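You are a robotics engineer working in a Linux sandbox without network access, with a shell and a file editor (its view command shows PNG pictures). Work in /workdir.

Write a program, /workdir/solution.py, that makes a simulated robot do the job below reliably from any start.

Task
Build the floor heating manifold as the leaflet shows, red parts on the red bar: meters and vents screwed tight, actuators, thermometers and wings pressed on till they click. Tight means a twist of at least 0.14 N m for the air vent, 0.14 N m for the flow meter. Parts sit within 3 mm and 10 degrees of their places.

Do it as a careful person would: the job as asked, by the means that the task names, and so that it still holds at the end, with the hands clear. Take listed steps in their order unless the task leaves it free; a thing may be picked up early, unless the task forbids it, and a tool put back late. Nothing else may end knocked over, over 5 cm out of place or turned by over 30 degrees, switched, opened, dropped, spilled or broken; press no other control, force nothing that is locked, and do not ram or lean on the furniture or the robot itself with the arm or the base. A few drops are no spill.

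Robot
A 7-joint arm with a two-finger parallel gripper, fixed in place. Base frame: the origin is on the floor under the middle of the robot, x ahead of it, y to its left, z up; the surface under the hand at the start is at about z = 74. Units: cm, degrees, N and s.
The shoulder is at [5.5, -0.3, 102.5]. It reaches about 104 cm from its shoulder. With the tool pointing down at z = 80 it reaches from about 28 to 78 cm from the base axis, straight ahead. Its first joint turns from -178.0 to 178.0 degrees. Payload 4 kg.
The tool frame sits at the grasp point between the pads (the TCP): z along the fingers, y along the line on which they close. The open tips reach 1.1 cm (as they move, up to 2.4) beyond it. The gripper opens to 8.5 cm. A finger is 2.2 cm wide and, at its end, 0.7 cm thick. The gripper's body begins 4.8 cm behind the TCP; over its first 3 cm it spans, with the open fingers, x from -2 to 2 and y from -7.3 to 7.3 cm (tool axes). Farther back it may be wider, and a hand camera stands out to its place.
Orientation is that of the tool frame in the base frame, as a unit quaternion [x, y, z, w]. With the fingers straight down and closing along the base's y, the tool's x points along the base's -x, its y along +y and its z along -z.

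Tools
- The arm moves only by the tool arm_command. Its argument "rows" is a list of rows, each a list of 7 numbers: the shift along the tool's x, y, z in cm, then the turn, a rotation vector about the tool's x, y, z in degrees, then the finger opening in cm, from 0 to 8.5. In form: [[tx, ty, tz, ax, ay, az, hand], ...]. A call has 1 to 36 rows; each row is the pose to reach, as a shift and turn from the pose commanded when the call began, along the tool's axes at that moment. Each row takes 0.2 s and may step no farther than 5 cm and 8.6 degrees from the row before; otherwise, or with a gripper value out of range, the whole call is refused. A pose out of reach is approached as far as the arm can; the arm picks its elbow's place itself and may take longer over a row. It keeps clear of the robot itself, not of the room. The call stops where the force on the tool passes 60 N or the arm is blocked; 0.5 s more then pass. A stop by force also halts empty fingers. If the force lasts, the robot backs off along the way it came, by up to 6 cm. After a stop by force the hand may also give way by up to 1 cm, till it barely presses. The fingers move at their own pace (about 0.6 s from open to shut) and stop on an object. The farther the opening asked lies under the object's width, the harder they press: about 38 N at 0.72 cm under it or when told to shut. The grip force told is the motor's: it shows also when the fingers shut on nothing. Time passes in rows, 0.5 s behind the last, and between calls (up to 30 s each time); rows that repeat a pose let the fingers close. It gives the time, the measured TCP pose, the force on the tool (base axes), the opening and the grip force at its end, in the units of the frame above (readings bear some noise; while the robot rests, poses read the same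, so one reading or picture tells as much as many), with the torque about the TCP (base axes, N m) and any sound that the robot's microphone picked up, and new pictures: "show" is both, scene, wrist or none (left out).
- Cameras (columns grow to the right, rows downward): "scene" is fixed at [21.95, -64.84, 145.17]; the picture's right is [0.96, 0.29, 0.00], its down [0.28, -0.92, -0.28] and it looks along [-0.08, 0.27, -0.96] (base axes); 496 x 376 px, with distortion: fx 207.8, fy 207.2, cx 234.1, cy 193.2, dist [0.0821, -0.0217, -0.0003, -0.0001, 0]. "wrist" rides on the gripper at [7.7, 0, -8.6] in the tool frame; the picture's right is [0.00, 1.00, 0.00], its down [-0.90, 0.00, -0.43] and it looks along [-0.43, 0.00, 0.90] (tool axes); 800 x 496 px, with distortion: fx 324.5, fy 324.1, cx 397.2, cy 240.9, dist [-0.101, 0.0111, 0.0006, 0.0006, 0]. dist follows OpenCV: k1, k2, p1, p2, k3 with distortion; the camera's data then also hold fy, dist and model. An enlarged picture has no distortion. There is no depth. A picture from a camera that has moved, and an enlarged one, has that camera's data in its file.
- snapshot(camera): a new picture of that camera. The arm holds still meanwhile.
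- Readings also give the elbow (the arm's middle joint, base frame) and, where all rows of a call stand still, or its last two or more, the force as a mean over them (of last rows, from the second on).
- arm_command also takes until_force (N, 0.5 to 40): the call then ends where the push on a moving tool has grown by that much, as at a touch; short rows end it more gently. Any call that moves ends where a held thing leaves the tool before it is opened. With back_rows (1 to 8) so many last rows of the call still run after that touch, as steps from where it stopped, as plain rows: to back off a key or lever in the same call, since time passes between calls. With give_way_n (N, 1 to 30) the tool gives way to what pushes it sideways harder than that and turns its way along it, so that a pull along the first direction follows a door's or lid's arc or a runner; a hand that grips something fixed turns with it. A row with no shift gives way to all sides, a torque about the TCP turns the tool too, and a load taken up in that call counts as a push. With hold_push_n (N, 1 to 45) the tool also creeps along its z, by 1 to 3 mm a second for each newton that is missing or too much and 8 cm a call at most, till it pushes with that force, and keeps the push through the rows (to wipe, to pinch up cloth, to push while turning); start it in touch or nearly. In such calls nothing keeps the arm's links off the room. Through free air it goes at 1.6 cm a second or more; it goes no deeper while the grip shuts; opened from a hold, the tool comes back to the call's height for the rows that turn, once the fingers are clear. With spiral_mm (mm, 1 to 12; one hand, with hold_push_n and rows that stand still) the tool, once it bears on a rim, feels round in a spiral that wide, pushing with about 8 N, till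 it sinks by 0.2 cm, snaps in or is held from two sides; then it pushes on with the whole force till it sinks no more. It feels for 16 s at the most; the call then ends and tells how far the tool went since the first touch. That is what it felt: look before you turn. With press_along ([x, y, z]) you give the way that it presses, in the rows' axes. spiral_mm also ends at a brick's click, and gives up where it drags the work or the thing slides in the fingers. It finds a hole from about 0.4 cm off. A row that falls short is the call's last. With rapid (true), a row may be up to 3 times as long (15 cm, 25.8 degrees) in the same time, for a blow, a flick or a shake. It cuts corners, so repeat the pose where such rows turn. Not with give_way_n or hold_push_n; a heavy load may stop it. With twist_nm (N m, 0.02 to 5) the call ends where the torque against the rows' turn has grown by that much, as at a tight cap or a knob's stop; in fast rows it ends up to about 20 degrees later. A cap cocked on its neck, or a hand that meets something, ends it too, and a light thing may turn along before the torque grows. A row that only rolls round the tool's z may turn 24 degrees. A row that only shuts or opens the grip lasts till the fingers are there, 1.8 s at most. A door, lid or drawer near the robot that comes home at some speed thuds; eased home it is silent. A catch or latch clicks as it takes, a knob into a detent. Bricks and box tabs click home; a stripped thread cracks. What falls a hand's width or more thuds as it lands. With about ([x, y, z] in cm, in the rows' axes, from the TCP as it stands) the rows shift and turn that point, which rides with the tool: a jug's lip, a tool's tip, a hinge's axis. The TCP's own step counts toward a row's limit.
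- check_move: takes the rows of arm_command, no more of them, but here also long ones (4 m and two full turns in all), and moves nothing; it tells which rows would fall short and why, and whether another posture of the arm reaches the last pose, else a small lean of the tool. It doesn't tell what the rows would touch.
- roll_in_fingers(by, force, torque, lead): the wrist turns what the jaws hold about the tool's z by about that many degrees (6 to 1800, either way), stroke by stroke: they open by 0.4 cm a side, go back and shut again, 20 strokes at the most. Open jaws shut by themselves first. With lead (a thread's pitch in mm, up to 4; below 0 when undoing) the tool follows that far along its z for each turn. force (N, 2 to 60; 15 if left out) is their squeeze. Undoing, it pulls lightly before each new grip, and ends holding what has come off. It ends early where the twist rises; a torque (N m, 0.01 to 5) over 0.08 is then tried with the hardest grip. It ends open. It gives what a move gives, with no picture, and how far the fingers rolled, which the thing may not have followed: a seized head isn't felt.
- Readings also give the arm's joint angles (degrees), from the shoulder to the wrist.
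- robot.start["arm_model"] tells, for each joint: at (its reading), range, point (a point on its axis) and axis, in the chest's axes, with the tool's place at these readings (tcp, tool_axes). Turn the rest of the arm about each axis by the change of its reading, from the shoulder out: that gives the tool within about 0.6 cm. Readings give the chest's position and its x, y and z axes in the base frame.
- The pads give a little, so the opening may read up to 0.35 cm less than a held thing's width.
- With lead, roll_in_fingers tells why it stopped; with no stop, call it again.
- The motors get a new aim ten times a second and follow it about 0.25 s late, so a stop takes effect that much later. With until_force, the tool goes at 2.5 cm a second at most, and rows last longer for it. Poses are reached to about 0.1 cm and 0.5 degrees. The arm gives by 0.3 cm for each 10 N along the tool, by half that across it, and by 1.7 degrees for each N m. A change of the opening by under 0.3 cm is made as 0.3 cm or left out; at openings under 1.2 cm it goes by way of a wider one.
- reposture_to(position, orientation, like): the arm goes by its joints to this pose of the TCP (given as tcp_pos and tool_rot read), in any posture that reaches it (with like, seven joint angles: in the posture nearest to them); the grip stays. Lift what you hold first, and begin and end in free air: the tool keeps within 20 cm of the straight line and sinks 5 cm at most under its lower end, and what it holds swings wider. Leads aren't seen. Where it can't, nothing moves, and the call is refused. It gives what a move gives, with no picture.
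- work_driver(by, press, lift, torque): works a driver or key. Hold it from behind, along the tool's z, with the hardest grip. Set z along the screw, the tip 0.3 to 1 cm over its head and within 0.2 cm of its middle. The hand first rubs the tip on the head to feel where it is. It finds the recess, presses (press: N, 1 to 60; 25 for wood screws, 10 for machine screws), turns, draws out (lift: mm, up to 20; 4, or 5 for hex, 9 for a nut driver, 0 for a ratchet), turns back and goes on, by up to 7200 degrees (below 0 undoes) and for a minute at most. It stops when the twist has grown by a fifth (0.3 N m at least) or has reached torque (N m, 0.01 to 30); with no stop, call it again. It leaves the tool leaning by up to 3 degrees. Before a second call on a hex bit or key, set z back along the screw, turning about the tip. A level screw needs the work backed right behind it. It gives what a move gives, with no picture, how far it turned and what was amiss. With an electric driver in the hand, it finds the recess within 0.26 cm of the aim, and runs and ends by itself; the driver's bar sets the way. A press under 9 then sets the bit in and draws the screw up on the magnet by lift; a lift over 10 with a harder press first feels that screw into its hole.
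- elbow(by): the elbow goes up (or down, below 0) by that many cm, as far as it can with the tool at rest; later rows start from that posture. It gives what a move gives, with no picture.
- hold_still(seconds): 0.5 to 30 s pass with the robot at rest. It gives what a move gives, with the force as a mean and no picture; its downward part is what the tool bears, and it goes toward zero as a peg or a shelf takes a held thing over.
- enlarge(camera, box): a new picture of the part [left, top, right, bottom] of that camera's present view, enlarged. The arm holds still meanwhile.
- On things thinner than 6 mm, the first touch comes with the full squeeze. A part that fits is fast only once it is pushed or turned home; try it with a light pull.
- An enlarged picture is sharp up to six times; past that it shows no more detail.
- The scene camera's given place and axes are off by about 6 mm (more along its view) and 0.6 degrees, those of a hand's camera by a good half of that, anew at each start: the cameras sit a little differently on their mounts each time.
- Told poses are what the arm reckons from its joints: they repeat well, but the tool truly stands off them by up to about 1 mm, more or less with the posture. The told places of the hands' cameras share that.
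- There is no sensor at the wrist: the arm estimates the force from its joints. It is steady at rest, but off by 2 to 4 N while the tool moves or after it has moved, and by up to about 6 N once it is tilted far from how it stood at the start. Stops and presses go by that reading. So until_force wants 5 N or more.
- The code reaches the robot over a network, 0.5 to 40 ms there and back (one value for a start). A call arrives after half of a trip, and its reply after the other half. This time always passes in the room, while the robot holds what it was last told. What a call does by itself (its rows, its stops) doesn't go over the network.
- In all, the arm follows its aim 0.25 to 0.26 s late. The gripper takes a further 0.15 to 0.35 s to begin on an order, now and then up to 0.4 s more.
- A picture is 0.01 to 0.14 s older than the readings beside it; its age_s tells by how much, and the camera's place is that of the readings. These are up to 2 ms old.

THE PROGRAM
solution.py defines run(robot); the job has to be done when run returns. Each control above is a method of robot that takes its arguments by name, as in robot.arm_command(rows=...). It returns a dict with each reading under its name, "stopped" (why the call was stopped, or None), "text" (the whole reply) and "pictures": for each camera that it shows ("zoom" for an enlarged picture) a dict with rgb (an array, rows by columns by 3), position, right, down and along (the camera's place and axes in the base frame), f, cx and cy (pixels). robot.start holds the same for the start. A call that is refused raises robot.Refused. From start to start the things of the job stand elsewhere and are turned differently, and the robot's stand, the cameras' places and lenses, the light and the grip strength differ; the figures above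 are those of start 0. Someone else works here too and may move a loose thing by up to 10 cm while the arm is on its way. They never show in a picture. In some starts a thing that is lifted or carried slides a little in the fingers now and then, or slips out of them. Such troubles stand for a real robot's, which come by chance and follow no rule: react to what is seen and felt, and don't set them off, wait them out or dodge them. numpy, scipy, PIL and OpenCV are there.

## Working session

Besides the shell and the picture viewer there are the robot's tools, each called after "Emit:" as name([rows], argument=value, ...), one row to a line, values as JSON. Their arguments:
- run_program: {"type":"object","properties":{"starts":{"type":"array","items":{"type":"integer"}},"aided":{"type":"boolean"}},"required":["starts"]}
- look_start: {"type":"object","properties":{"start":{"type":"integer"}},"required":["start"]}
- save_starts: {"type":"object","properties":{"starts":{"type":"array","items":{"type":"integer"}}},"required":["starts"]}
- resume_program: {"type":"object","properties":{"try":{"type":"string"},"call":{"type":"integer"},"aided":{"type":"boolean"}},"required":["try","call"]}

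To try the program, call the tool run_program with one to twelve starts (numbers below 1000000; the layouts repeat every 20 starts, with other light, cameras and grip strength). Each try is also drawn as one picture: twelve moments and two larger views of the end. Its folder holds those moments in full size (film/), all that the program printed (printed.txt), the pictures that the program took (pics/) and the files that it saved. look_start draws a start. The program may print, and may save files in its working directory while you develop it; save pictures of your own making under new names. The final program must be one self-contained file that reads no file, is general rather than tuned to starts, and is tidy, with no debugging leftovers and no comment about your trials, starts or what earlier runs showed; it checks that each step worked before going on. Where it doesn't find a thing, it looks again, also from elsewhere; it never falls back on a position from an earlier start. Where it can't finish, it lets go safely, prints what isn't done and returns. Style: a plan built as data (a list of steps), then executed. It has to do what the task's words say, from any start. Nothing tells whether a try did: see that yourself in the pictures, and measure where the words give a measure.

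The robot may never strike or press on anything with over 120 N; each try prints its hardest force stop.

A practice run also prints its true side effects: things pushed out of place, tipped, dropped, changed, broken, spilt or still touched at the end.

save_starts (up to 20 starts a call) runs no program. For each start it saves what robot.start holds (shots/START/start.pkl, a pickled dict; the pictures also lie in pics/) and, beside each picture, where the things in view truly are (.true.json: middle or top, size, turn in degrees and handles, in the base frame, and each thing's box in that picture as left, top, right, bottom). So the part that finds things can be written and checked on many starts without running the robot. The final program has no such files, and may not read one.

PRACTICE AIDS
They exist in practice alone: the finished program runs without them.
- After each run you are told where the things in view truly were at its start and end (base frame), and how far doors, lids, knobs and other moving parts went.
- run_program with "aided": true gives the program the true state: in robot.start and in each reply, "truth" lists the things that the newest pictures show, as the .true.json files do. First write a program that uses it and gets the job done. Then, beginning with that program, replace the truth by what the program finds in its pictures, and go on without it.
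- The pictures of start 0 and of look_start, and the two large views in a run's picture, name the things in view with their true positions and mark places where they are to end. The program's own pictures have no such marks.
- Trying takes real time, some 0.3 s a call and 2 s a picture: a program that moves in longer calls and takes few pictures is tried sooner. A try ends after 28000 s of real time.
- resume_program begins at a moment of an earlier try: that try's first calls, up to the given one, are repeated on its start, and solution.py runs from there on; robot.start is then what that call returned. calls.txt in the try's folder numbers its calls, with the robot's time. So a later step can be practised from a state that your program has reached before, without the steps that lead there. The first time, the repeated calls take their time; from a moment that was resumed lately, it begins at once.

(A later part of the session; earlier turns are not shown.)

```bash
cd /workdir; sed -n 1030,1500p solution.py
```

```text
def nearest_rest(part):
    """The part's upward direction in the way of resting that it is nearest to."""
    up = part.pose[2, :3]
    return min(rest_ups(part.kind, up), key=lambda rest: angle_between(rest, up))


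def foot(body):
    return apply(body.pose, body.shape.hull)[:, 2].min()


def rested(part, up, floor):
    """The part, turned about its middle till `up` points upward, and set on a floor."""
    now = part.pose[:3, :3] @ up
    axis = unit(np.cross(now, UP) + 1e-9 * EX)
    pose = shift(part.centre) @ turn(axis, angle_between(now, UP)) @ shift(-part.centre) @ part.pose
    return Part(part.shape, raised(pose, floor - foot(Body(part.shape, pose))), part.kind)


def let_down(part, others, table):
    """The part, moved up or down till it lies on the table or on the low things under it."""
    points = apply(part.pose, part.shape.skin[::9])
    starts = (points + 0.25 * unit((part.centre - points) * [1, 1, 0])) * [1, 1, 0] + (table + 3) * UP
    things = [thing for thing in others if not isinstance(thing, Part)]
    depths = np.minimum(cast(things, starts, np.tile(-UP, (len(starts), 1)))[0], 3)
    return Part(part.shape, raised(part.pose, (table + 3 - depths - points[:, 2]).max()), part.kind)


def resting_attitudes(kind):
    """The ways in which a part may rest, each with its middle over the origin."""
    centred = Part(kind.shape, shift(-kind.shape.centre), kind)
    return [turn(UP, yaw) @ rested(centred, up, 0).pose for up in rest_ups(kind) if up[1] > -0.1
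            for yaw in (range(0, 360, 24) if abs(up[2]) < 0.99 else range(0, 1 if kind.round else 180, 26))]


def guess_parts(views, votes, kind, count, grid, table, least):
    """Likely poses of a kind of part around the patches of its colour, with their votes."""
    patches = [cv2.dilate((ballot[kind.colour] > least).astype(np.uint8), np.ones((9, 9))) + 1
               for ballot in votes]
    mask = np.any([ground_map(views, patches, grid + height * UP)[0] > 1.3
                   for height in np.arange(1, kind.length + 0.5, 1.5)], 0)
    places = grid[cv2.dilate(mask.astype(np.uint8), disc(2)) > 0]
    parts = [Part(kind.shape, body.pose, kind) for body in
             scan(views, votes, kind.shape, resting_attitudes(kind), places, 0.45, 4 * count + 8, 2)]
    return [(settle(views, votes, part, [0.45, 0.45, 0.35, 9, 9, 10], 0.3, table)[0], part) for part in parts]


def find_parts(views, wanted, others, centre, half, table):
    """Finds loose parts near a place; `wanted` tells how many of each kind there can be."""
    votes, found, wanted = votes_without(views, others), [], dict(wanted)
    grid = ground_grid(centre, half, 0.8, table + 0.4)
    for least in (40, 20):
        guesses = [guess for kind, count in wanted.items() if count > 0
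                   for guess in guess_parts(views, votes, kind, count, grid, table, least)]
        while guesses := sorted((guess for guess in guesses if guess[0] > 0 < wanted[guess[1].kind]),
                                key=lambda guess: guess[0]):
            score, best = guesses.pop()
            rivals = [part for votes_for, part in guesses[::-1]
                      if votes_for > 0.8 * score and np.linalg.norm(part.centre - best.centre) < 1.5]
            part = best_rated([rate_part(views, votes, guess, [*others, *found], table)
                               for guess in [best, *rivals[:2]]], 0.45)
            if part is not None:
                found.append(part)
                wanted[part.kind] -= 1
                for view, ballot in zip(views, votes):
                    covered = view.covered([part], 0.05)
                    ballot[:, covered] = np.minimum(ballot[:, covered], -10)
                guesses = [(support(views, votes, guess.shape, guess.pose, 0.3)[0][0], guess)
                           for _, guess in guesses]
    return found


def rate_part(views, votes, guess, others, table):
    """Fits a guess at a loose part, freely and as resting flat; returns merit, share and part."""
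    def rate(part, spread, bonus):
        share = fit(views, [part], others, spread, (0.3, 0.15))
        got, most = (value[0] for value in support(views, votes, part.shape, part.pose, 0.15))
        return bonus * share * (got + 0.3 * most), share if got > 0.1 * most else 0, part

    part = Part(guess.shape, guess.pose, guess.kind)
    settle(views, votes, part, [0.15, 0.15, 0.2, 4, 4, 4], 0.15, table)
    ratings = [rate(part, 0.5 * FREE, 1)]
    if part.kind is LOCKING_RING and part.tilt > 90:
        part.pose = part.pose @ shift(part.kind.length * UP) @ FLIP
    for up in rest_ups(part.kind, part.pose[2, :3]):
        if up[2] == 1 or angle_between(up, part.pose[2, :3]) < 45:
            flat = let_down(rested(part, up, table), others, table)
            ratings.append(rate(flat, [0.5, 0.5, 0.03, 0.1, 0.1, 8], 1.08))
    return max(ratings, key=lambda rating: rating[0])


def find_perched(views, kind, others, manifold):
    """Finds a part that has come to lie, in any attitude, on top of the bars; or None."""
    votes, ratings = votes_without(views, others, 0.05), []
    places = apply(manifold.pose, [(x, y + aside, PORT_TOP - 0.3) for x in np.arange(-18, 14, 0.8)
                                   for y in (-BAR, BAR) for aside in (-0.8, 0, 0.8)])
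    places = places[[sum(view.shows(place, 40) for view in views) > 1 for place in places]]

    def coloured(body):
        whole = support(views, [view.votes for view in views], body.shape, body.pose, 0.15)[1][0]
        got, most = support(views, votes, body.shape, body.pose, 0.15)
        return got[0] > max(0.04 * whole, 0.3 * most[0])

    spots = scan(views, votes, kind.shape, resting_attitudes(kind), places, 0.45, 4, 2)
    spots.sort(key=lambda spot: -settle(views, votes, spot, [0.45, 0.45, 0.35, 9, 9, 10], 0.3)[0])
    for spot in filter(coloured, spots[:1]):
        for tilt, yaw in [(0, 0), *product(range(20, 130, 25), range(0, 360, 24))]:
            attitude = turn(UP, yaw) @ turn(EY, tilt) @ shift(-kind.shape.centre)
            part = Part(kind.shape, shift(spot.centre) @ attitude, kind)
            settle(views, votes, part, [0.2, 0.2, 0.2, 0, 0, 0], 0.2, rounds=4)
            share = fit(views, [part], others, FREE, (0.6, 0.4, 0.25, 0.12)) * coloured(part)
            ratings.append((share, share, part))
    return best_rated(ratings, 0.8)


# ---------------------------------------------------------------------------------------------
# Arm kinematics
# ---------------------------------------------------------------------------------------------

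class Kinematics:
    """The arm's model. The elbow stays straight up, unless the robot's mast stops the first joint."""
    LEFT_STOP = 92.0

    def __init__(self, start):
        model = start["arm_model"]
        chest = make_pose(np.array(start["chest axes"]).T, start["chest position"])
        self.zero = np.array(model["at"])
        self.limits = np.array(model["range"], float)
        self.limits[3, 0], self.limits[4], self.limits[5, 0] = 12, (-140, 140), 0
        self.points = apply(chest, model["point"])
        self.axes = unit(np.array(model["axis"]) @ chest[:3, :3].T)
        axes = Rotation.from_matrix(np.array(model["tool_axes"]).T).as_matrix()
        self.tool = chest @ make_pose(axes, model["tcp"])
        tool, points, _ = self.forward(np.zeros(7))
        self.shoulder = np.r_[points[0, 0, :2], points[0, 1, 2]]
        self.upper, self.fore, self.hand = np.diff([*points[0, [1, 3, 5], 2], tool[0, 2, 3]])

    def forward(self, joints):
        """Tool poses, and the points and axes of the joints."""
        joints = np.atleast_2d(joints)
        pose = np.tile(np.eye(4), (len(joints), 1, 1))
        points, axes = np.zeros((2, len(joints), 7, 3))
        for j, (point, axis) in enumerate(zip(self.points, self.axes)):
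            points[:, j] = pose[:, :3, :3] @ point + pose[:, :3, 3]
            axes[:, j] = pose[:, :3, :3] @ axis
            link = turn(axis, joints[:, j] - self.zero[j])
            link[:, :3, 3] = point - link[:, :3, :3] @ point
            pose = pose @ link
        return pose @ self.tool, points, axes

    def polish(self, poses, joints, rounds=8):
        """Joint angles near these that reach the poses, and their margins to the limits."""
        joints = np.array(np.atleast_2d(joints), float)
        for _ in range(rounds):
            joints[:, 0] = np.minimum(joints[:, 0], self.LEFT_STOP)
            stopped = joints[:, 0] == self.LEFT_STOP
            tool, points, axes = self.forward(joints)
            miss = np.hstack([(poses[..., :3, 3] - tool[:, :3, 3]) / 30,
                              np.cross(tool[:, :3, :3], poses[..., :3, :3], axis=-2).sum(-1) / 2])
            jac = np.concatenate([np.cross(axes, tool[:, None, :3, 3] - points) / 30, axes], 2)
            jac[stopped, 0] = jac[~stopped, 2] = 0
            step = np.linalg.solve(jac @ jac.transpose(0, 2, 1) + 3e-4 * np.eye(7), jac @ miss[..., None])
            joints += np.degrees(np.clip(step[..., 0], -0.5, 0.5))
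        margin = np.minimum(joints - self.limits[:, 0], self.limits[:, 1] - joints)
        return joints, np.where(np.abs(miss).max(1) < 4e-3, margin.min(1), -99.0)

    def solve(self, poses):
        """The joint angles for each pose, and their margins."""
        wrist = poses[:, :3, 3] - self.hand * poses[:, :3, 2] - self.shoulder
        out, span = np.hypot(wrist[:, 0], wrist[:, 1]), np.linalg.norm(wrist, axis=1)
        bend = np.arccos(np.clip((span ** 2 - self.upper ** 2 - self.fore ** 2)
                                 / (2 * self.upper * self.fore), -0.99, 0.99))
        joints = np.zeros((len(poses), 7))
        joints[:, 0] = heading(wrist)
        joints[:, 1] = np.degrees(np.arctan2(out, wrist[:, 2]) - np.arctan2(
            self.fore * np.sin(bend), self.upper + self.fore * np.cos(bend)))
        joints[:, 3] = np.degrees(bend)
        _, _, axes = self.forward(joints)
        along, across = -axes[:, 4], axes[:, 5]
        ahead = np.cross(across, along)
        z = poses[:, :3, 2]
        joints[:, 4] = -np.degrees(np.arctan2((z * across).sum(1), (z * ahead).sum(1)))
        joints[:, 5] = angle_between(z, along)
        tool = self.forward(joints)[0]
        joints[:, 6] = -heading((poses[:, None, :3, 0] @ tool[:, :3, :3])[:, 0])
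        return self.polish(poses, joints, 10)

    def headroom(self, joints, relief):
        """How far the wrist and the forearm are above the things under them."""
        points = self.forward(joints)[1]
        arm = points[:, 5:6] + np.linspace(0, 1, 5)[:, None] * (points[:, 3:4] - points[:, 5:6])
        return (arm[..., 2] - relief.top(arm, 7.0)).min(1) - 7

    def postures(self, poses, relief, rise=0.0, sweep=0.0):
        """The joint angles for each pose, with their costs; infinite for those that cannot be used.

        The tool must also be able to rise from there, and to roll by `sweep` either way.
        """
        joints, margins = self.solve(poses)
        if rise:
            higher, room = self.polish(raised(poses, rise), joints)
            margins = np.minimum(margins, room) - 99 * (np.abs(higher - joints).max(1) > 35)
        margins = np.minimum(margins, self.limits[6, 1] - np.abs(joints[:, 6]) - sweep)
        usable = (margins > 4) & (self.headroom(joints, relief) > 0.5)
        costs = (3 * ramp(margins, 20, 4) + 2 * ramp(joints[:, 5], 25, 5)
                 + ((joints[:, [2, 4, 6]] / [30, 90, 160]) ** 2).sum(1))
        return joints, np.where(usable, costs, np.inf)


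# ---------------------------------------------------------------------------------------------
# Free space and grasps. The hand always comes and leaves straight from above.
# ---------------------------------------------------------------------------------------------

class Relief:
    """The heights of the things on a floor, as seen from above."""
    STEP = 0.125

    def __init__(self, points, floor):
        self.corner = points[:, :2].min(0) - 10
        cells = ((points[:, :2] - self.corner) / self.STEP).astype(int)
        self.heights = np.full((cells.max(0) + 84) // 4 * 4, floor, np.float32)
        np.maximum.at(self.heights, tuple(cells.T), points[:, 2].astype(np.float32))
        self.widened = {}

    def top(self, points, margin):
        """The highest thing within the margin of each point's plumb line."""
        pool = 1 if margin < 1 else 4
        if margin not in self.widened:
            pooled = self.heights.reshape(len(self.heights) // pool, pool, -1, pool).max((1, 3))
            self.widened[margin] = cv2.dilate(pooled, disc(round(margin / self.STEP / pool)))
        heights = self.widened[margin]
        i, j = (np.clip((points[..., k] - self.corner[k]) / (self.STEP * pool), 0, size - 1).astype(np.int32)
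                for k, size in enumerate(heights.shape))
        return heights[i, j]

    def headroom(self, poses, points, margin):
        """For each pose: how far these points of the hand could still sink."""
        room = np.zeros(len(poses))
        for start in range(0, len(poses), 200):
            placed = apply(poses[start:start + 200], points)
            room[start:start + 200] = (placed[..., 2] - self.top(placed, margin)).min(1)
        return room

    def grade(self, poses, width, opening):
        """How freely the hand fits at each pose: from 0 (not at all) to 4."""
        grades, alive = np.zeros(len(poses), int), np.arange(len(poses))
        pads, links, body = hand_points(opening)
        closing = shift((tip_reach(width) - tip_reach(opening)) * UP)
        for margins in CLEARANCES:
            for points, (beside, below) in zip((apply(closing, pads), links, body), margins):
                alive = alive[self.headroom(poses[alive], points, beside) > below]
            grades[alive] += 1
        return grades


SPARES = ((1.6, 0.0), (0.8, 0.3))
CLEARANCES = (((0.0, -0.12), (0.125, 0.0), (0.5, 0.3)),
              ((0.125, -0.06), (0.25, 0.2), (1.0, 0.6)),
              ((0.25, -0.06), (0.5, 0.5), (1.5, 1.0)),
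              ((0.5, -0.06), (1.0, 1.0), (2.5, 2.0)))


@lru_cache(maxsize=64)
def hand_points(opening):
    """Points on the pads, on the links and on the body of the hand, in the tool frame."""
    return [np.vstack([piece.skin(step) for piece in pieces])
            for pieces, step in zip((*finger_pieces(opening), HAND_BODY), (0.45, 1.0, 1.8))]


def surface(bodies):
    return np.vstack([apply(body.pose, body.shape.skin) for body in bodies])


@dataclass(eq=False)
class Grasp:
    """The tool's pose in a part's frame, the part's width there, and the opening to come with."""
    pose: np.ndarray
    width: float
    opening: float
    cost: float


def pad_hold(poses, width, contacts):
    """How well the pads cover the points of contact, for tool poses in the part's frame."""
    x, _, z = np.moveaxis(apply(inverse(poses), contacts), -1, 0)
    inset = np.minimum(1.1 - np.abs(x), tip_reach(width) - z)
    return np.minimum(inset.max(1), 0.6) + 0.3 * np.clip(inset / 0.3, 0, 1).mean(1)


def make_grasps(frames, width, contacts, slides):
    """Grasps about frames whose origin lies between the pads, with their costs.

    A slide tells how far the pads' middle lies beside that origin, and their tips beyond it.
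    """
    slides = shift([[offset, 0, depth - tip_reach(width)] for offset, depth in slides])
    poses = (frames.reshape(-1, 1, 4, 4) @ slides).reshape(-1, 4, 4)
    holds = np.min([pad_hold(poses, width, side) for side in contacts], 0)
    costs = 8 * (0.9 - holds) + 25 * np.maximum(0.55 - holds, 0)
    return [Grasp(pose, width, min(width + spare, 8.5), cost + extra)
            for pose, cost in zip(poses[holds > 0.2], costs[holds > 0.2]) for spare, extra in SPARES]


def contact_lines(grip):
    """Points that the pads must cover: along the axis of a round part, else on its two sides."""
    axis = np.linspace(grip.low, grip.high, 9)[:, None] * UP
    sides = [0 * UP] if grip.azimuth is None else [level(grip.azimuth + side) for side in (90, -90)]
    return np.array([axis + grip.width / 2 * side for side in sides])


def top_grasps(kind):
    """Grasps along the part's axis, by which it can be mounted."""
    grip = kind.grip
    frames = turn(UP, np.arange(0, 360, 10 if kind.round else 180)) @ shift(kind.tip * UP) @ FLIP
    slides = [(0, -rise) for rise in (0, 0.3, 0.55) if kind.tip + rise < grip.high - 0.25]
    return make_grasps(frames, grip.width, contact_lines(grip), slides)


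def side_grasps(part, pitches):
    """Grasps across the part's axis, with the hand pitched against that axis by these angles."""
    grip = part.kind.side_grip or part.kind.grip
    contacts = contact_lines(grip)
    azimuths = heading(part.pose[2, :3]) + np.array([0, 180, 12, -12, 192, 168])
    if part.kind.round:
        azimuths = np.arange(0, 360, 30) if part.tilt < 20 else azimuths
        slides = product((0, 0.5, -0.5), (0.3, 0.6))
    else:
        fitting = azimuths[np.abs(wrap(azimuths - grip.azimuth, 180)) < 14]
        azimuths = fitting[:2] if len(fitting) else grip.azimuth + np.array([0, 180])
        slides = [(side * (1.1 - depth), depth)
                  for side in (0, 1, -1) for depth in np.geomspace(0.14, 0.6, 8)]
    lowest = contacts[contacts[:, 4].dot(part.pose[2, :3]).argmin()]
    anchors = lowest[[4, 2, 6] if grip.high - grip.low > 1 else [4]]
    frames = shift(anchors)[:, None, None] @ turn(UP, azimuths)[:, None] @ turn(EY, pitches) @ FLIP
    frames = frames[angle_between((part.pose @ frames)[..., :3, 2], -UP) < 68]
    middles = apply(inverse(frames), contacts.mean((0, 1))[None])[:, 0]
    return make_grasps(frames @ shift(middles * EY), grip.width, contacts, slides)


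def pinches(part, leans):
    """Grasps on any two facing sides of a part, however it lies.

    The hand leans as listed: by an angle, and to a side that is counted from outward.
    """
    cell, grasps = 0.15, []
    points, outward = apply(part.pose, part.shape.skin) - part.centre, heading(part.centre)
    for (lean, side), yaw in product(leans, range(0, 180, 12)):
        frame = hand_down(outward + side, lean) @ turn(UP, yaw)
        x, y, z = (points @ frame[:3, :3]).T
        corner = np.array([x.min() - 0.6, z.min() - 0.6])
        cells = ((np.c_[x, z] - corner) / cell).astype(int)
        sides = np.full((2, *cells.max(0) + 5), -9.0)
        for face, sign in zip(sides, (1, -1)):
            np.maximum.at(face, tuple(cells.T), sign * y)
        swept = np.maximum.accumulate(sides, 2)
        faces = maximum_filter(swept, (1, 15, 1))
        facing = np.maximum.accumulate(maximum_filter(sides[0], 5) + sides[1], 1)
        facing = np.minimum(maximum_filter(facing, (11, 1)), maximum_filter(swept, (1, 11, 1)).sum(0))
        width = faces.sum(0)
        slack = [np.clip(width - np.roll(facing, by, 1), 0, 0.4) for by in (2, 4)]
        firm = (slack[0] < 0.1) & (width > 0.4) & (width < 7.4)
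        for i, k in np.argwhere(firm & (np.cumsum(firm, 1) <= 5)):
            if i % 3 == 0:
                across, depth = corner + cell * np.array([i + 0.5, k + 1])
                middle, size = (faces[0, i, k] - faces[1, i, k]) / 2, round(width[i, k] * 5) / 5
                pose = (inverse(part.pose) @ shift(part.centre) @ frame
                        @ shift([across, middle, depth - tip_reach(size)]))
                cost = 20 * slack[0][i, k] + 6 * slack[1][i, k] + 0.6 * abs(across)
                grasps += [Grasp(pose @ half, size, min(size + spare, 8.5), cost + extra)
                           for half in turn(UP, [0, 180]) for spare, extra in SPARES]
    return grasps


def stance(kind, top, tilt):
    """A part's pose over the origin at this tilt, rolled so that its side `top` is up."""
    up = np.sin(np.radians(tilt)) * level(heading(top)) + np.cos(np.radians(tilt)) * UP
    return rested(Part(kind.shape, shift(-kind.shape.centre), kind), up, 0).pose


def over_origin(part):
    """A part's pose, turned as it is, on a floor through the origin."""
    return raised(shift(-part.centre) @ part.pose, part.centre[2] - foot(part))


def next_tilt(part):
    """The tilt to turn a part to: upright, but onto its side first if it is upside down."""
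    return part.kind.lying if part.tilt > 116 else 0


def grade_grasps(relief, poses, grasps):
    """The relief's grades for grasps, each at its own pose."""
    grades = np.zeros(len(grasps), int)
    sizes = np.array([(grasp.width, grasp.opening) for grasp in grasps]).reshape(-1, 2)
    for size in np.unique(sizes, axis=0):
        some = (sizes == size).all(1)
        grades[some] = relief.grade(poses[some], *size)
    return grades


@dataclass(eq=False)
class Move:
    """A grasp, and the pose in which it is to leave the part."""
    part: Part
    grasp: Grasp
    goal: np.ndarray
    cost: float


class Planner:
    """Finds moves for one part among all that stands around it."""
    GRADE_COSTS = np.array([np.inf, 14.0, 4.0, 1.5, 0.0])

    def __init__(self, kinematics, room, part):
        self.kinematics, self.room, self.part = kinematics, room, part
        self.without, self.around = room.relief(without=part), room.relief()

    @staticmethod
    def lean_costs(poses):
        return 10 * np.abs(poses[:, 2, 1]) + (angle_between(poses[:, :3, 2], -UP) / 45) ** 2

    def tool_costs(self, relief, poses, grasps, sweep=0):
        """What it costs to have the hand at these poses; infinite where it cannot be."""
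        grades = grade_grasps(relief, poses, grasps)
        for roll in np.linspace(-sweep, sweep, 6) if sweep else ():
            grades = np.minimum(grades, grade_grasps(relief, poses @ turn(UP, roll), grasps))
        costs = self.GRADE_COSTS[grades] + [grasp.cost for grasp in grasps]
        costs += self.lean_costs(poses)
        costs += sum(4 * near(poses, failed, 0.8, 20) for failed in self.room.failed_hands)
        order, reach = np.argsort(costs)[:np.isfinite(costs).sum()], np.full(len(poses), np.inf)
        for batch in (order[start:start + 200] for start in range(0, len(order), 200)):
            reach[batch] = self.kinematics.postures(poses[batch], relief, HOVER, sweep)[1]
            if np.isfinite(reach).sum() > 100:
                break
        return costs + reach

    def picks(self, part, relief, grasps):
        """The grasps that are free at this part, cheapest first, with their full costs."""
        if not grasps:
            return []
        poses = part.pose @ np.array([grasp.pose for grasp in grasps])
        costs = self.tool_costs(relief, poses, grasps)
        return [replace(grasps[i], cost=costs[i]) for i in np.argsort(costs) if np.isfinite(costs[i])]

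    def mount(self, step):
        """The best move from standing upright to the step's seat, or None."""
        part, seat = self.part, step.seat(self.room.manifold)
        picks = self.picks(part, self.around, top_grasps(part.kind))
        yaws = step.turns or range(0, 360, 15)
        if not step.turns:
            picks = first_of_each(picks, lambda grasp: round(grasp.pose[2, 3], 2))
        moves = [Move(part, grasp, seat @ turn(UP, yaw), 0) for grasp in picks for yaw in yaws]
        return self.cheapest(moves, self.without, step.sweep)

    def cheapest(self, moves, relief, sweep=0):
        """Rates where these moves end; returns the best, or None."""
        if not moves:
            return None
        spare = ROLL_RELEASE if sweep else RELEASE
        grasps = [replace(move.grasp, opening=move.grasp.width + spare) for move in moves]
        poses = np.array([move.goal @ move.grasp.pose for move in moves])
        costs = self.tool_costs(relief, poses, grasps, sweep) + [move.cost for move in moves]
        return replace(moves[costs.argmin()], cost=costs.min()) if np.isfinite(costs.min()) else None

    def turning_grasps(self, part, tilt):
        """Side grasps with which the part could be brought to this tilt on a bare floor."""
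        change = part.tilt - tilt
        pitches = tilt + (np.arange(30, 71, 5) if change > 70 else np.arange(0, 51, 10))
        grasps = side_grasps(part, np.unique(np.r_[pitches, -pitches]))
        bare = Relief(part.shape.skin if not tilt else np.zeros((1, 3)), 0)
        poses = np.array([(stance(part.kind, -grasp.pose[:3, 2], tilt) if tilt else np.eye(4)) @ grasp.pose
                          for grasp in grasps]).reshape(-1, 4, 4)
```

```bash
cd /workdir; sed -n 1500,1900p solution.py
```

```text
                          for grasp in grasps]).reshape(-1, 4, 4)
        costs = 0.5 * self.GRADE_COSTS[grade_grasps(bare, poses, grasps)] + self.lean_costs(poses)
        return [replace(grasp, cost=grasp.cost + cost) for grasp, cost in zip(grasps, costs) if cost < np.inf]

    @cached_property
    def spots(self):
        return self.room.free_spots(self.without, self.part)

    def set_downs(self, grasp, attitude):
        """Moves that leave the part in this attitude, turned any way, where there is room for it."""
        moves = [Move(self.part, grasp, shift(spot) @ turn(UP, yaw) @ attitude, cost)
                 for spot, cost in self.spots for yaw in range(0, 360, 20)]
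        goals = np.array([move.goal for move in moves]).reshape(-1, 4, 4)
        room = self.without.headroom(goals, self.part.shape.skin[::9], 0.5)
        return [move for move, above in zip(moves, room) if above > -0.1]

    def turn_up(self):
        """The best move that sets the part upright (on its side, if upside down), or None."""
        kind, tilt = self.part.kind, next_tilt(self.part)
        picks = self.picks(self.part, self.around, self.turning_grasps(self.part, tilt))
        return self.cheapest([move for grasp in first_of_each(picks, lambda g: round(g.pose[2, 0], 2))[:4]
                              for move in self.set_downs(grasp, stance(kind, -grasp.pose[:3, 2], tilt))],
                             self.without)

    def lay_aside(self):
        """The best move that lays the part, as it lies, where it can be turned up from, or None."""
        part, kind = self.part, self.part.kind
        lying = rested(Part(kind.shape, shift(-part.centre) @ part.pose, kind), nearest_rest(part), 0)
        as_it_is = over_origin(part)
        later = top_grasps(kind) if lying.tilt < 1 else self.turning_grasps(lying, next_tilt(lying))
        poses = lying.pose @ np.array([grasp.pose for grasp in later]).reshape(-1, 4, 4)
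        costs = (self.GRADE_COSTS[grade_grasps(Relief(surface([lying]), 0), poses, later)]
                 + [grasp.cost for grasp in later] + self.lean_costs(poses))
        later = first_of_each([later[i] for i in np.argsort(costs) if costs[i] < np.inf],
                              lambda grasp: round(grasp.pose[2, 0], 2))[:3]
        picks = self.picks(part, self.around, pinches(part, [(0, 0), (12, 0), (24, 0)]))
        if not picks or picks[0].cost > 10:
            more = pinches(part, [*product((15, 32), range(45, 360, 45)), (36, 0)])
            picks = sorted(picks + self.picks(part, self.around, more), key=lambda grasp: grasp.cost)
        for grasp in first_of_each(picks, lambda grasp: grasp.width)[:3] if later else ():
            moves = self.set_downs(grasp, as_it_is)
            goals = np.array([move.goal for move in moves]).reshape(-1, 4, 4)
            landed = goals @ inverse(as_it_is) @ lying.pose
            then = np.min([self.tool_costs(self.without, landed @ next_grasp.pose, [next_grasp] * len(moves))
                           for next_grasp in later], 0)
            moves = [replace(move, cost=move.cost + cost) for move, cost in zip(moves, then)]
            if move := self.cheapest(moves, self.without):
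                return move
        return None

    def next_move(self, step):
        """The move that brings the part nearest to its seat, or None."""
        if self.part.tilt < 8 and (move := self.mount(step)):
            return move
        turning = self.turn_up()
        aside = None if turning and turning.cost < 12 else self.lay_aside()
        extras = ((turning, 20), (aside, 26 + 2 * step.moves))
        moves = [replace(move, cost=move.cost + extra) for move, extra in extras if move]
        return min(moves, key=lambda move: move.cost, default=None)


HOVER, RELEASE, ROLL_RELEASE = 6.0, 1.0, 1.3


def first_of_each(items, key):
    firsts = {}
    for item in items:
        firsts.setdefault(key(item), item)
    return list(firsts.values())


class Room:
    """What is known about the things on the table."""

    def __init__(self, table):
        self.table, self.manifold, self.leaflet = table, None, None
        self.trays, self.loose, self.mounted, self.rag = {}, [], [], np.zeros((0, 3))
        self.failed_hands, self.last_seen = [], []

    def solids(self, without=None):
        """The things whose shapes and poses are known."""
        things = [self.manifold, self.leaflet, *self.trays.values(), *self.mounted, *self.loose]
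        return [thing for thing in things if thing is not None and thing is not without]

    def move_manifold(self, pose):
        motion = pose @ inverse(self.manifold.pose)
        for body in (self.manifold, *self.mounted):
            body.pose = motion @ body.pose

    def relief(self, without=None):
        """Everything that the hand has to keep clear of, the robot's own column included."""
        column = ground_grid((0, 0), 13, 0.5, 110).reshape(-1, 3)
        rag = (self.rag[:, None] + ground_grid((0, 0), 0.4, 0.2, 2).reshape(-1, 3)).reshape(-1, 3)
        return Relief(np.vstack([column[np.hypot(*column[:, :2].T) < 13], rag,
                                 *[surface([thing]) for thing in self.solids(without)]]), self.table)

    def free_spots(self, relief, part):
        """A few bare spots within easy reach, best in a tray and near the part, with their costs."""
        corners = np.vstack([apply(thing.pose, thing.shape.hull)[:, :2] for thing in
                             (self.manifold, self.leaflet, *self.trays.values())]).astype(np.float32)
        known = cv2.convexHull(corners)
        spots = ground_grid((0, 0), 70, 0.7, 0).reshape(-1, 3)
        spots = spots[np.abs(np.linalg.norm(spots, axis=1) - 54) < 15]
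        spots[:, 2] = relief.top(spots, 0.125)
        in_tray = np.abs(spots[:, 2] - self.table - TRAY_FLOOR) < 0.1
        free = ((in_tray | (spots[:, 2] < self.table + 0.1)) & (relief.top(spots, 2.0) < spots[:, 2] + 0.1)
                & (relief.top(spots, 4.0) < spots[:, 2] + 1.0))
        free[free] = [cv2.pointPolygonTest(known, tuple(spot[:2]), True) > 3 for spot in spots[free]]
        spots, in_tray = spots[free], in_tray[free]
        costs = 0.05 * np.linalg.norm(spots - part.centre, axis=1) + 3 * ~in_tray + sum(
            0.6 * (relief.top(spots, margin) > spots[:, 2] + height)
            for margin, height in ((2.5, 0.1), (3.0, 0.1), (4.0, 0.1), (7.0, 1.0)))
        chosen = []
        while len(chosen) < 8 and len(spots):
            chosen.append((spots[costs.argmin()], costs.min()))
            apart = np.linalg.norm(spots - chosen[-1][0], axis=1) > 5
            spots, costs = spots[apart], costs[apart]
        return chosen


# ---------------------------------------------------------------------------------------------
# The arm
# ---------------------------------------------------------------------------------------------

def between(start, end, pace=4.0):
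    """Poses along a straight move, no farther apart than the pace (cm) and 8 degrees."""
    motion = untwist(inverse(start) @ end)
    count = int(max(np.linalg.norm(motion[:3]) / pace, np.linalg.norm(motion[3:]) / 8)) + 1
    return list(start @ twist(np.arange(1, count + 1)[:, None] / count * motion))


class Arm:
    """The robot's moves and its hand camera. `load` is the held part, posed in the tool frame."""
    DETOURS = ((0, 0), (3, 0), (7, 0), (3, 10), (13, 0), (7, 20), (20, 0), (13, 32))

    def __init__(self, robot, room):
        self.robot, self.room, self.reply = robot, room, robot.start
        self.kinematics, self.camera = Kinematics(robot.start), robot.start["pictures"]["wrist"]
        self.lens, self.eye = inverse(self.tool) @ camera_pose(self.camera), Eye(np.eye(4))
        self.aim, self.opening, self.load, self.clicked = self.tool, self.gap, None, False

    @property
    def tool(self):
        return make_pose(Rotation.from_quat(self.reply["tool_rot"]).as_matrix(), self.reply["tcp_pos"])

    @property
    def gap(self):
        return float(np.clip(round(self.reply["finger_gap"], 1), 0, 8.5))

    @property
    def held(self):
        """The load, posed in the base frame."""
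        return replace(self.load, pose=self.tool @ self.load.pose)

    def ask(self, control, **arguments):
        try:
            return getattr(self.robot, control)(**arguments)
        except self.robot.Refused as refusal:
            raise Refusal(f"{control} was refused: {refusal}") from refusal

    def call(self, control, aim=None, **arguments):
        """Runs a control that is meant to end at `aim`; returns why it was stopped, or None."""
        self.reply = self.ask(control, **arguments)
        self.clicked |= any(line.startswith("heard") and ("snap" in line or "click" in line)
                            for line in self.reply["text"].splitlines())
        stopped = self.reply["stopped"]
        self.aim = aim if aim is not None and not stopped and near(self.tool, aim) else self.tool
        if self.load and (self.gap < 0.3 or "left the tool" in (stopped or "")):
            self.room.last_seen.append(self.held.centre)
            raise Dropped("the part slipped out")
        return stopped

    def follow(self, poses, **options):
        for batch in (poses[start:start + 36] for start in range(0, len(poses), 36)):
            rows = [[*untwist(inverse(self.aim) @ pose).tolist(), self.opening] for pose in batch]
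            if stopped := self.call("arm_command", batch[-1], rows=rows, **options):
                return stopped
        return None

    def move(self, goal):
        """A straight move through free air; with a load it is ready to stop at a touch."""
        wary = {"until_force": 12} if self.load else {}
        for _ in range(3):
            if near(self.aim, goal, 0.04, 0.3):
                return
            if stopped := self.follow(between(self.aim, goal), **wary):
                raise Trouble(f"a move was stopped: {stopped}")

    def rise(self, height):
        self.follow(between(self.aim, raised(self.aim, height), 2.5))

    def lower(self, goal, careful, force=6.0):
        """Comes down till it touches, slowly in the last stretch; returns the height left."""
        above = raised(goal, min(careful, self.aim[2, 3] - goal[2, 3]))
        self.follow(between(self.aim, above) + between(above, goal, max(0.12, careful / 20)),
                    until_force=force)
        return self.tool[2, 3] - goal[2, 3]

    def push(self, force, **options):
        """Pushes along the tool, then takes the push back; returns the height that it got to."""
        before = self.reply["ft_force"][2]
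        self.follow([self.aim] * 10, hold_push_n=force, **options)
        height, left = self.tool[2, 3], self.reply["ft_force"][2] - before
        if left > 5:
            self.rise(0.03 * left)
        return height

    def set_fingers(self, opening):
        self.opening = float(np.clip(opening, 0, 8.5))
        self.follow([self.aim])

    def outer_points(self):
        """Points on the hand and its load, also as that would hang after sliding a little."""
        hulls = [apply(shift(slide * UP) @ self.load.pose, self.load.shape.hull)
                 for slide in (0, 1.5) if self.load]
        return np.vstack(hand_points(self.gap) + hulls)

    def headroom(self, poses, relief, margin):
        """How far hand and load are above what is known, and above anything lying about."""
        points = self.outer_points()
        lowest = (poses[:, 2, :3] @ points.T).min(1) + poses[:, 2, 3]
        return np.minimum(relief.headroom(poses, points, margin), lowest - self.room.table - 4.5)

    def travel(self, poses, costs=0.0, sweep=0.0, roll=None):
        """Goes by the joints, above everything, to the handiest of these poses.

        `roll` is the angle of the last joint to come nearest to.
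        """
        poses, relief = poses.reshape(-1, 4, 4), self.room.relief()
        joints, penalties = self.kinematics.postures(poses, relief, sweep=sweep)
        costs = costs + penalties + np.abs(joints - self.reply["joint angles"]).max(1) / 120
        if roll is not None:
            costs += np.abs(joints[:, 6] - roll) / 15
        for index in np.argsort(costs)[:min(np.isfinite(costs).sum(), 4)]:
            pose, posture = poses[index], joints[index]
            if (self.load and self.glide(pose, posture, relief)
                    or any(self.swing(pose, posture, relief, *detour) for detour in self.DETOURS)):
                return self.move(pose)
        raise Trouble("the arm finds no way")

    def glide(self, pose, posture, relief):
        """Carries the load to above the pose, as low as is safe; returns whether it got there."""
        share, ends = np.linspace(0, 1, 61)[:, None], np.array([self.aim[:3, 3], pose[:3, 3]])
        path = self.reply["joint angles"] + share * (posture - self.reply["joint angles"])
        tools = self.kinematics.forward(path)[0]
        tools[0], tools[-1] = self.aim, pose
        places = ends[0] + share * (ends[1] - ends[0])
        tools[:, :3, 3] = places * [1, 1, 0] + self.room.table * UP
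        heights = self.room.table + 2.2 - self.headroom(tools, relief, 2.5)
        heights[[0, -1]] = np.maximum(heights[[0, -1]], ends[:, 2])
        slope = max(np.linalg.norm(ends[1] - ends[0]), np.abs(path[-1] - path[0]).max() / 5, 4)
        tools[:, 2, 3] = (heights - slope * np.abs(share - share.T)).max(1)
        path, margins = self.kinematics.polish(tools, path, 12)
        if min(margins.min() - 3, self.kinematics.headroom(path, relief).min(),
               15 - np.abs(np.diff(path, axis=0)).max()) < 0:
            return False
        poses = between(self.aim, tools[0], 2.5)
        for tool, following in zip(tools[1:], [*tools[2:], None]):
            if following is None or not near(poses[-1], following, 2.5, 7.9):
                poses += between(poses[-1], tool)
        with suppress(Refusal):
            if "force" in (self.follow(poses) or ""):
                raise Trouble("the hand met something on its way")
        return near(self.aim, tools[-1], 0.5, 3) and np.abs(path[-1] - self.reply["joint angles"]).max() < 12

    def swing(self, pose, posture, relief, lift, bow):
        """Swings to the pose if the way is free; both ends are lifted if they can be, and `bow`
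        raises the middle."""
        plain, postures = np.array([self.aim, pose]), np.array([self.reply["joint angles"], posture])
        ends = plain.copy()
        ends[:, 2, 3] += np.maximum(2.2 + lift - self.headroom(plain, relief, 2.5), 0)
        joints, margins = self.kinematics.polish(ends, postures, 12)
        ends[margins < 0], joints[margins < 0] = plain[margins < 0], postures[margins < 0]
        share = np.linspace(0, 1, 49)[:, None]
        path = joints[0] + share * (joints[1] - joints[0]) - bow * np.sin(np.pi * share) * np.eye(7)[1]
        tools = self.kinematics.forward(path)[0]
        if self.headroom(tools, relief, 2.0).min() < 1.2 or self.kinematics.headroom(path, relief).min() < 0:
            return False
        tools[-1] = ends[1]
        places = tools[:, :3, 3]
        bulge = np.linalg.norm(np.cross(places - places[0], unit(places[-1] - places[0])), axis=1).max()
        legs = 3 if bow or bulge > 24 else 2 if bulge > 10 else 1
        if ends[0, 2, 3] > self.aim[2, 3] + 0.3:
            self.rise(ends[0, 2, 3] - self.aim[2, 3])
        for index in range(48 // legs, 49, 48 // legs):
            try:
                stopped = self.call("reposture_to", tools[index], position=places[index].tolist(),
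                                    orientation=Rotation.from_matrix(tools[index, :3, :3]).as_quat().tolist(),
                                    like=path[index].tolist())
            except Refusal:
                return False
            if stopped:
                raise Trouble(f"a swing was stopped: {stopped}")
        return True

    def photo(self, box):
        reply = self.ask("enlarge", camera="wrist", box=[int(edge) for edge in box])
        return View(reply["pictures"]["zoom"], self.eye, Body(finger_shape(self.gap), self.tool))

    def close_up(self, point, radius):
        """A picture that shows this much around a point."""
        seen = apply(inverse(self.tool @ self.lens), point)
        flat, focal = seen[:2] / max(seen[2], 1), self.camera["f"]
        size = np.array(self.camera["rgb"].shape[1::-1])
        bent = flat / (1 - self.camera["dist"][0] * flat @ flat)
        middle = [self.camera["cx"], self.camera["cy"]] + focal * bent
        half = size * np.clip(focal * radius / max(seen[2], 1) / size[1], 0.09, 0.5)
        middle = np.clip(middle, half, size - half)
        return self.photo([*(middle - half), *(middle + half)])

    def look(self, point, distance, elevation, azimuth, roll=None):
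        """A picture of a point from about this side of it, or None if the arm cannot get there."""
        tries = np.array(list(product((0, 20, -20, 40, -40), (0, 12), range(0, 360, 30))))
        slants = np.maximum(90 - elevation - tries[:, 1], 0)
        aims = (shift(point) @ turn(UP, azimuth + tries[:, 0]) @ turn(EY, slants)
                @ shift(distance * UP) @ FLIP @ turn(UP, tries[:, 2]) @ turn(EX, -16.5))
        poses = aims @ inverse(self.lens)
        free = self.headroom(poses, self.room.relief(), 2.5) > 2.2
        try:
            self.travel(poses[free], (np.abs(tries[:, :2]) @ [0.05, 0.12])[free], roll=roll)
        except Trouble:
            return None
        return self.photo([165, 0, 635, 290])


# ---------------------------------------------------------------------------------------------
# Finding things
# ---------------------------------------------------------------------------------------------

TABLE, NEEDLE = 74.0, 145.0


def read_dial(part, views):
    """Turns a thermometer's model about its axis, so that its needle points as the one seen."""
    if part.kind not in THERMOMETERS.values():
        return
    angles, score = np.arange(360), np.zeros(360)
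    strips = [[along, aside, part.kind.length + 0.03] for aside in np.linspace(-0.3, 0.3, 21)
              for along in np.linspace(0.3, 1.2, 13)]
    points = apply(part.pose @ turn(UP, angles), strips)
    for view in views:
        if angle_between(view.origin - part.centre, part.pose[:3, 2]) < 65:
            u, v, _ = view.balanced()
            colour = view.read(u - v if part.kind.colour == RED else -u - v, view.project(points))
            score += gaussian_filter1d(colour.reshape(360, 21, 13).mean(2), 1.5, 1).max(1)
    if score.any():
        part.pose = part.pose @ turn(UP, gaussian_filter1d(score, 3, mode="wrap").argmax() - NEEDLE)


class Scout:
    """Keeps the knowledge of the room up to date."""

    def __init__(self, arm, room, steps):
        self.arm, self.room, self.steps = arm, room, steps
        self.askew, self.load_seen = cycle((0, 0, 25, -25, 45, -45)), None

    def look_round(self, point, distance, elevation):
        """Views of a point from three sides, which differ from call to call."""
        first = heading(point) + next(self.askew)
        views = [self.arm.look(point, distance, elevation, first + side) for side in (70, 180, 290)]
        return [view for view in views if view]

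    def pan(self, height, reach):
        views, side = [], np.sign(self.arm.tool[1, 3]) or 1
        for azimuth in side * np.array([75, 37, 0, -37, -75]):
            place = self.arm.kinematics.shoulder * [1, 1, 0] + reach * level(azimuth) + height * UP
            with suppress(Trouble):
                self.arm.travel(shift(place) @ hand_down(azimuth + 180, -28))
                views.append(self.arm.photo([0, 0, *self.arm.camera["rgb"].shape[1::-1]]))
        if not views:
            raise Trouble("the arm finds no way to look round")
        self.arm.eye.tint = table_tint(views)
        return views

    def get_bearings(self):
        """Finds the big things, calibrates the camera on the manifold and lists the parts."""
        room, views = self.room, []
        for height, reach in ((113, 42), (118, 50), (113, 34)):
            views += self.pan(height, reach)
            room.manifold = find_manifold(views, room.table)
            room.leaflet = room.manifold and find_leaflet(views, room.manifold)
            if room.leaflet:
                break
        else:
            raise Trouble("the manifold or its leaflet is not to be seen")
        self.calibrate(views)
        fit(views, [room.leaflet], [room.manifold], LEVEL, (2, 1), step=2)
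        room.rag = find_rag(views, room.solids(), room.table)
        for colour in NAMES:
            tray, _ = find_tray(views, colour, room.solids(), room.manifold.centre, 48, room.table)
            room.trays[colour] = tray
        for colour, tray in list(room.trays.items()):
            self.survey(tray.centre, 25, colour)

    def calibrate(self, wide_views):
        arm, room = self.arm, self.room
        top = room.manifold.centre + 4 * UP
        views = [view for view in wide_views if view.shows(room.manifold.centre, 40)]
        for distance, elevation, side, roll in ((31, 58, 90, 0), (26, 86, 180, 130), (33, 72, 180, 0),
                                                (26, 80, 180, -130), (31, 58, 270, -60)):
            views += filter(None, [arm.look(top, distance, elevation, heading(top) + side, roll)])
```

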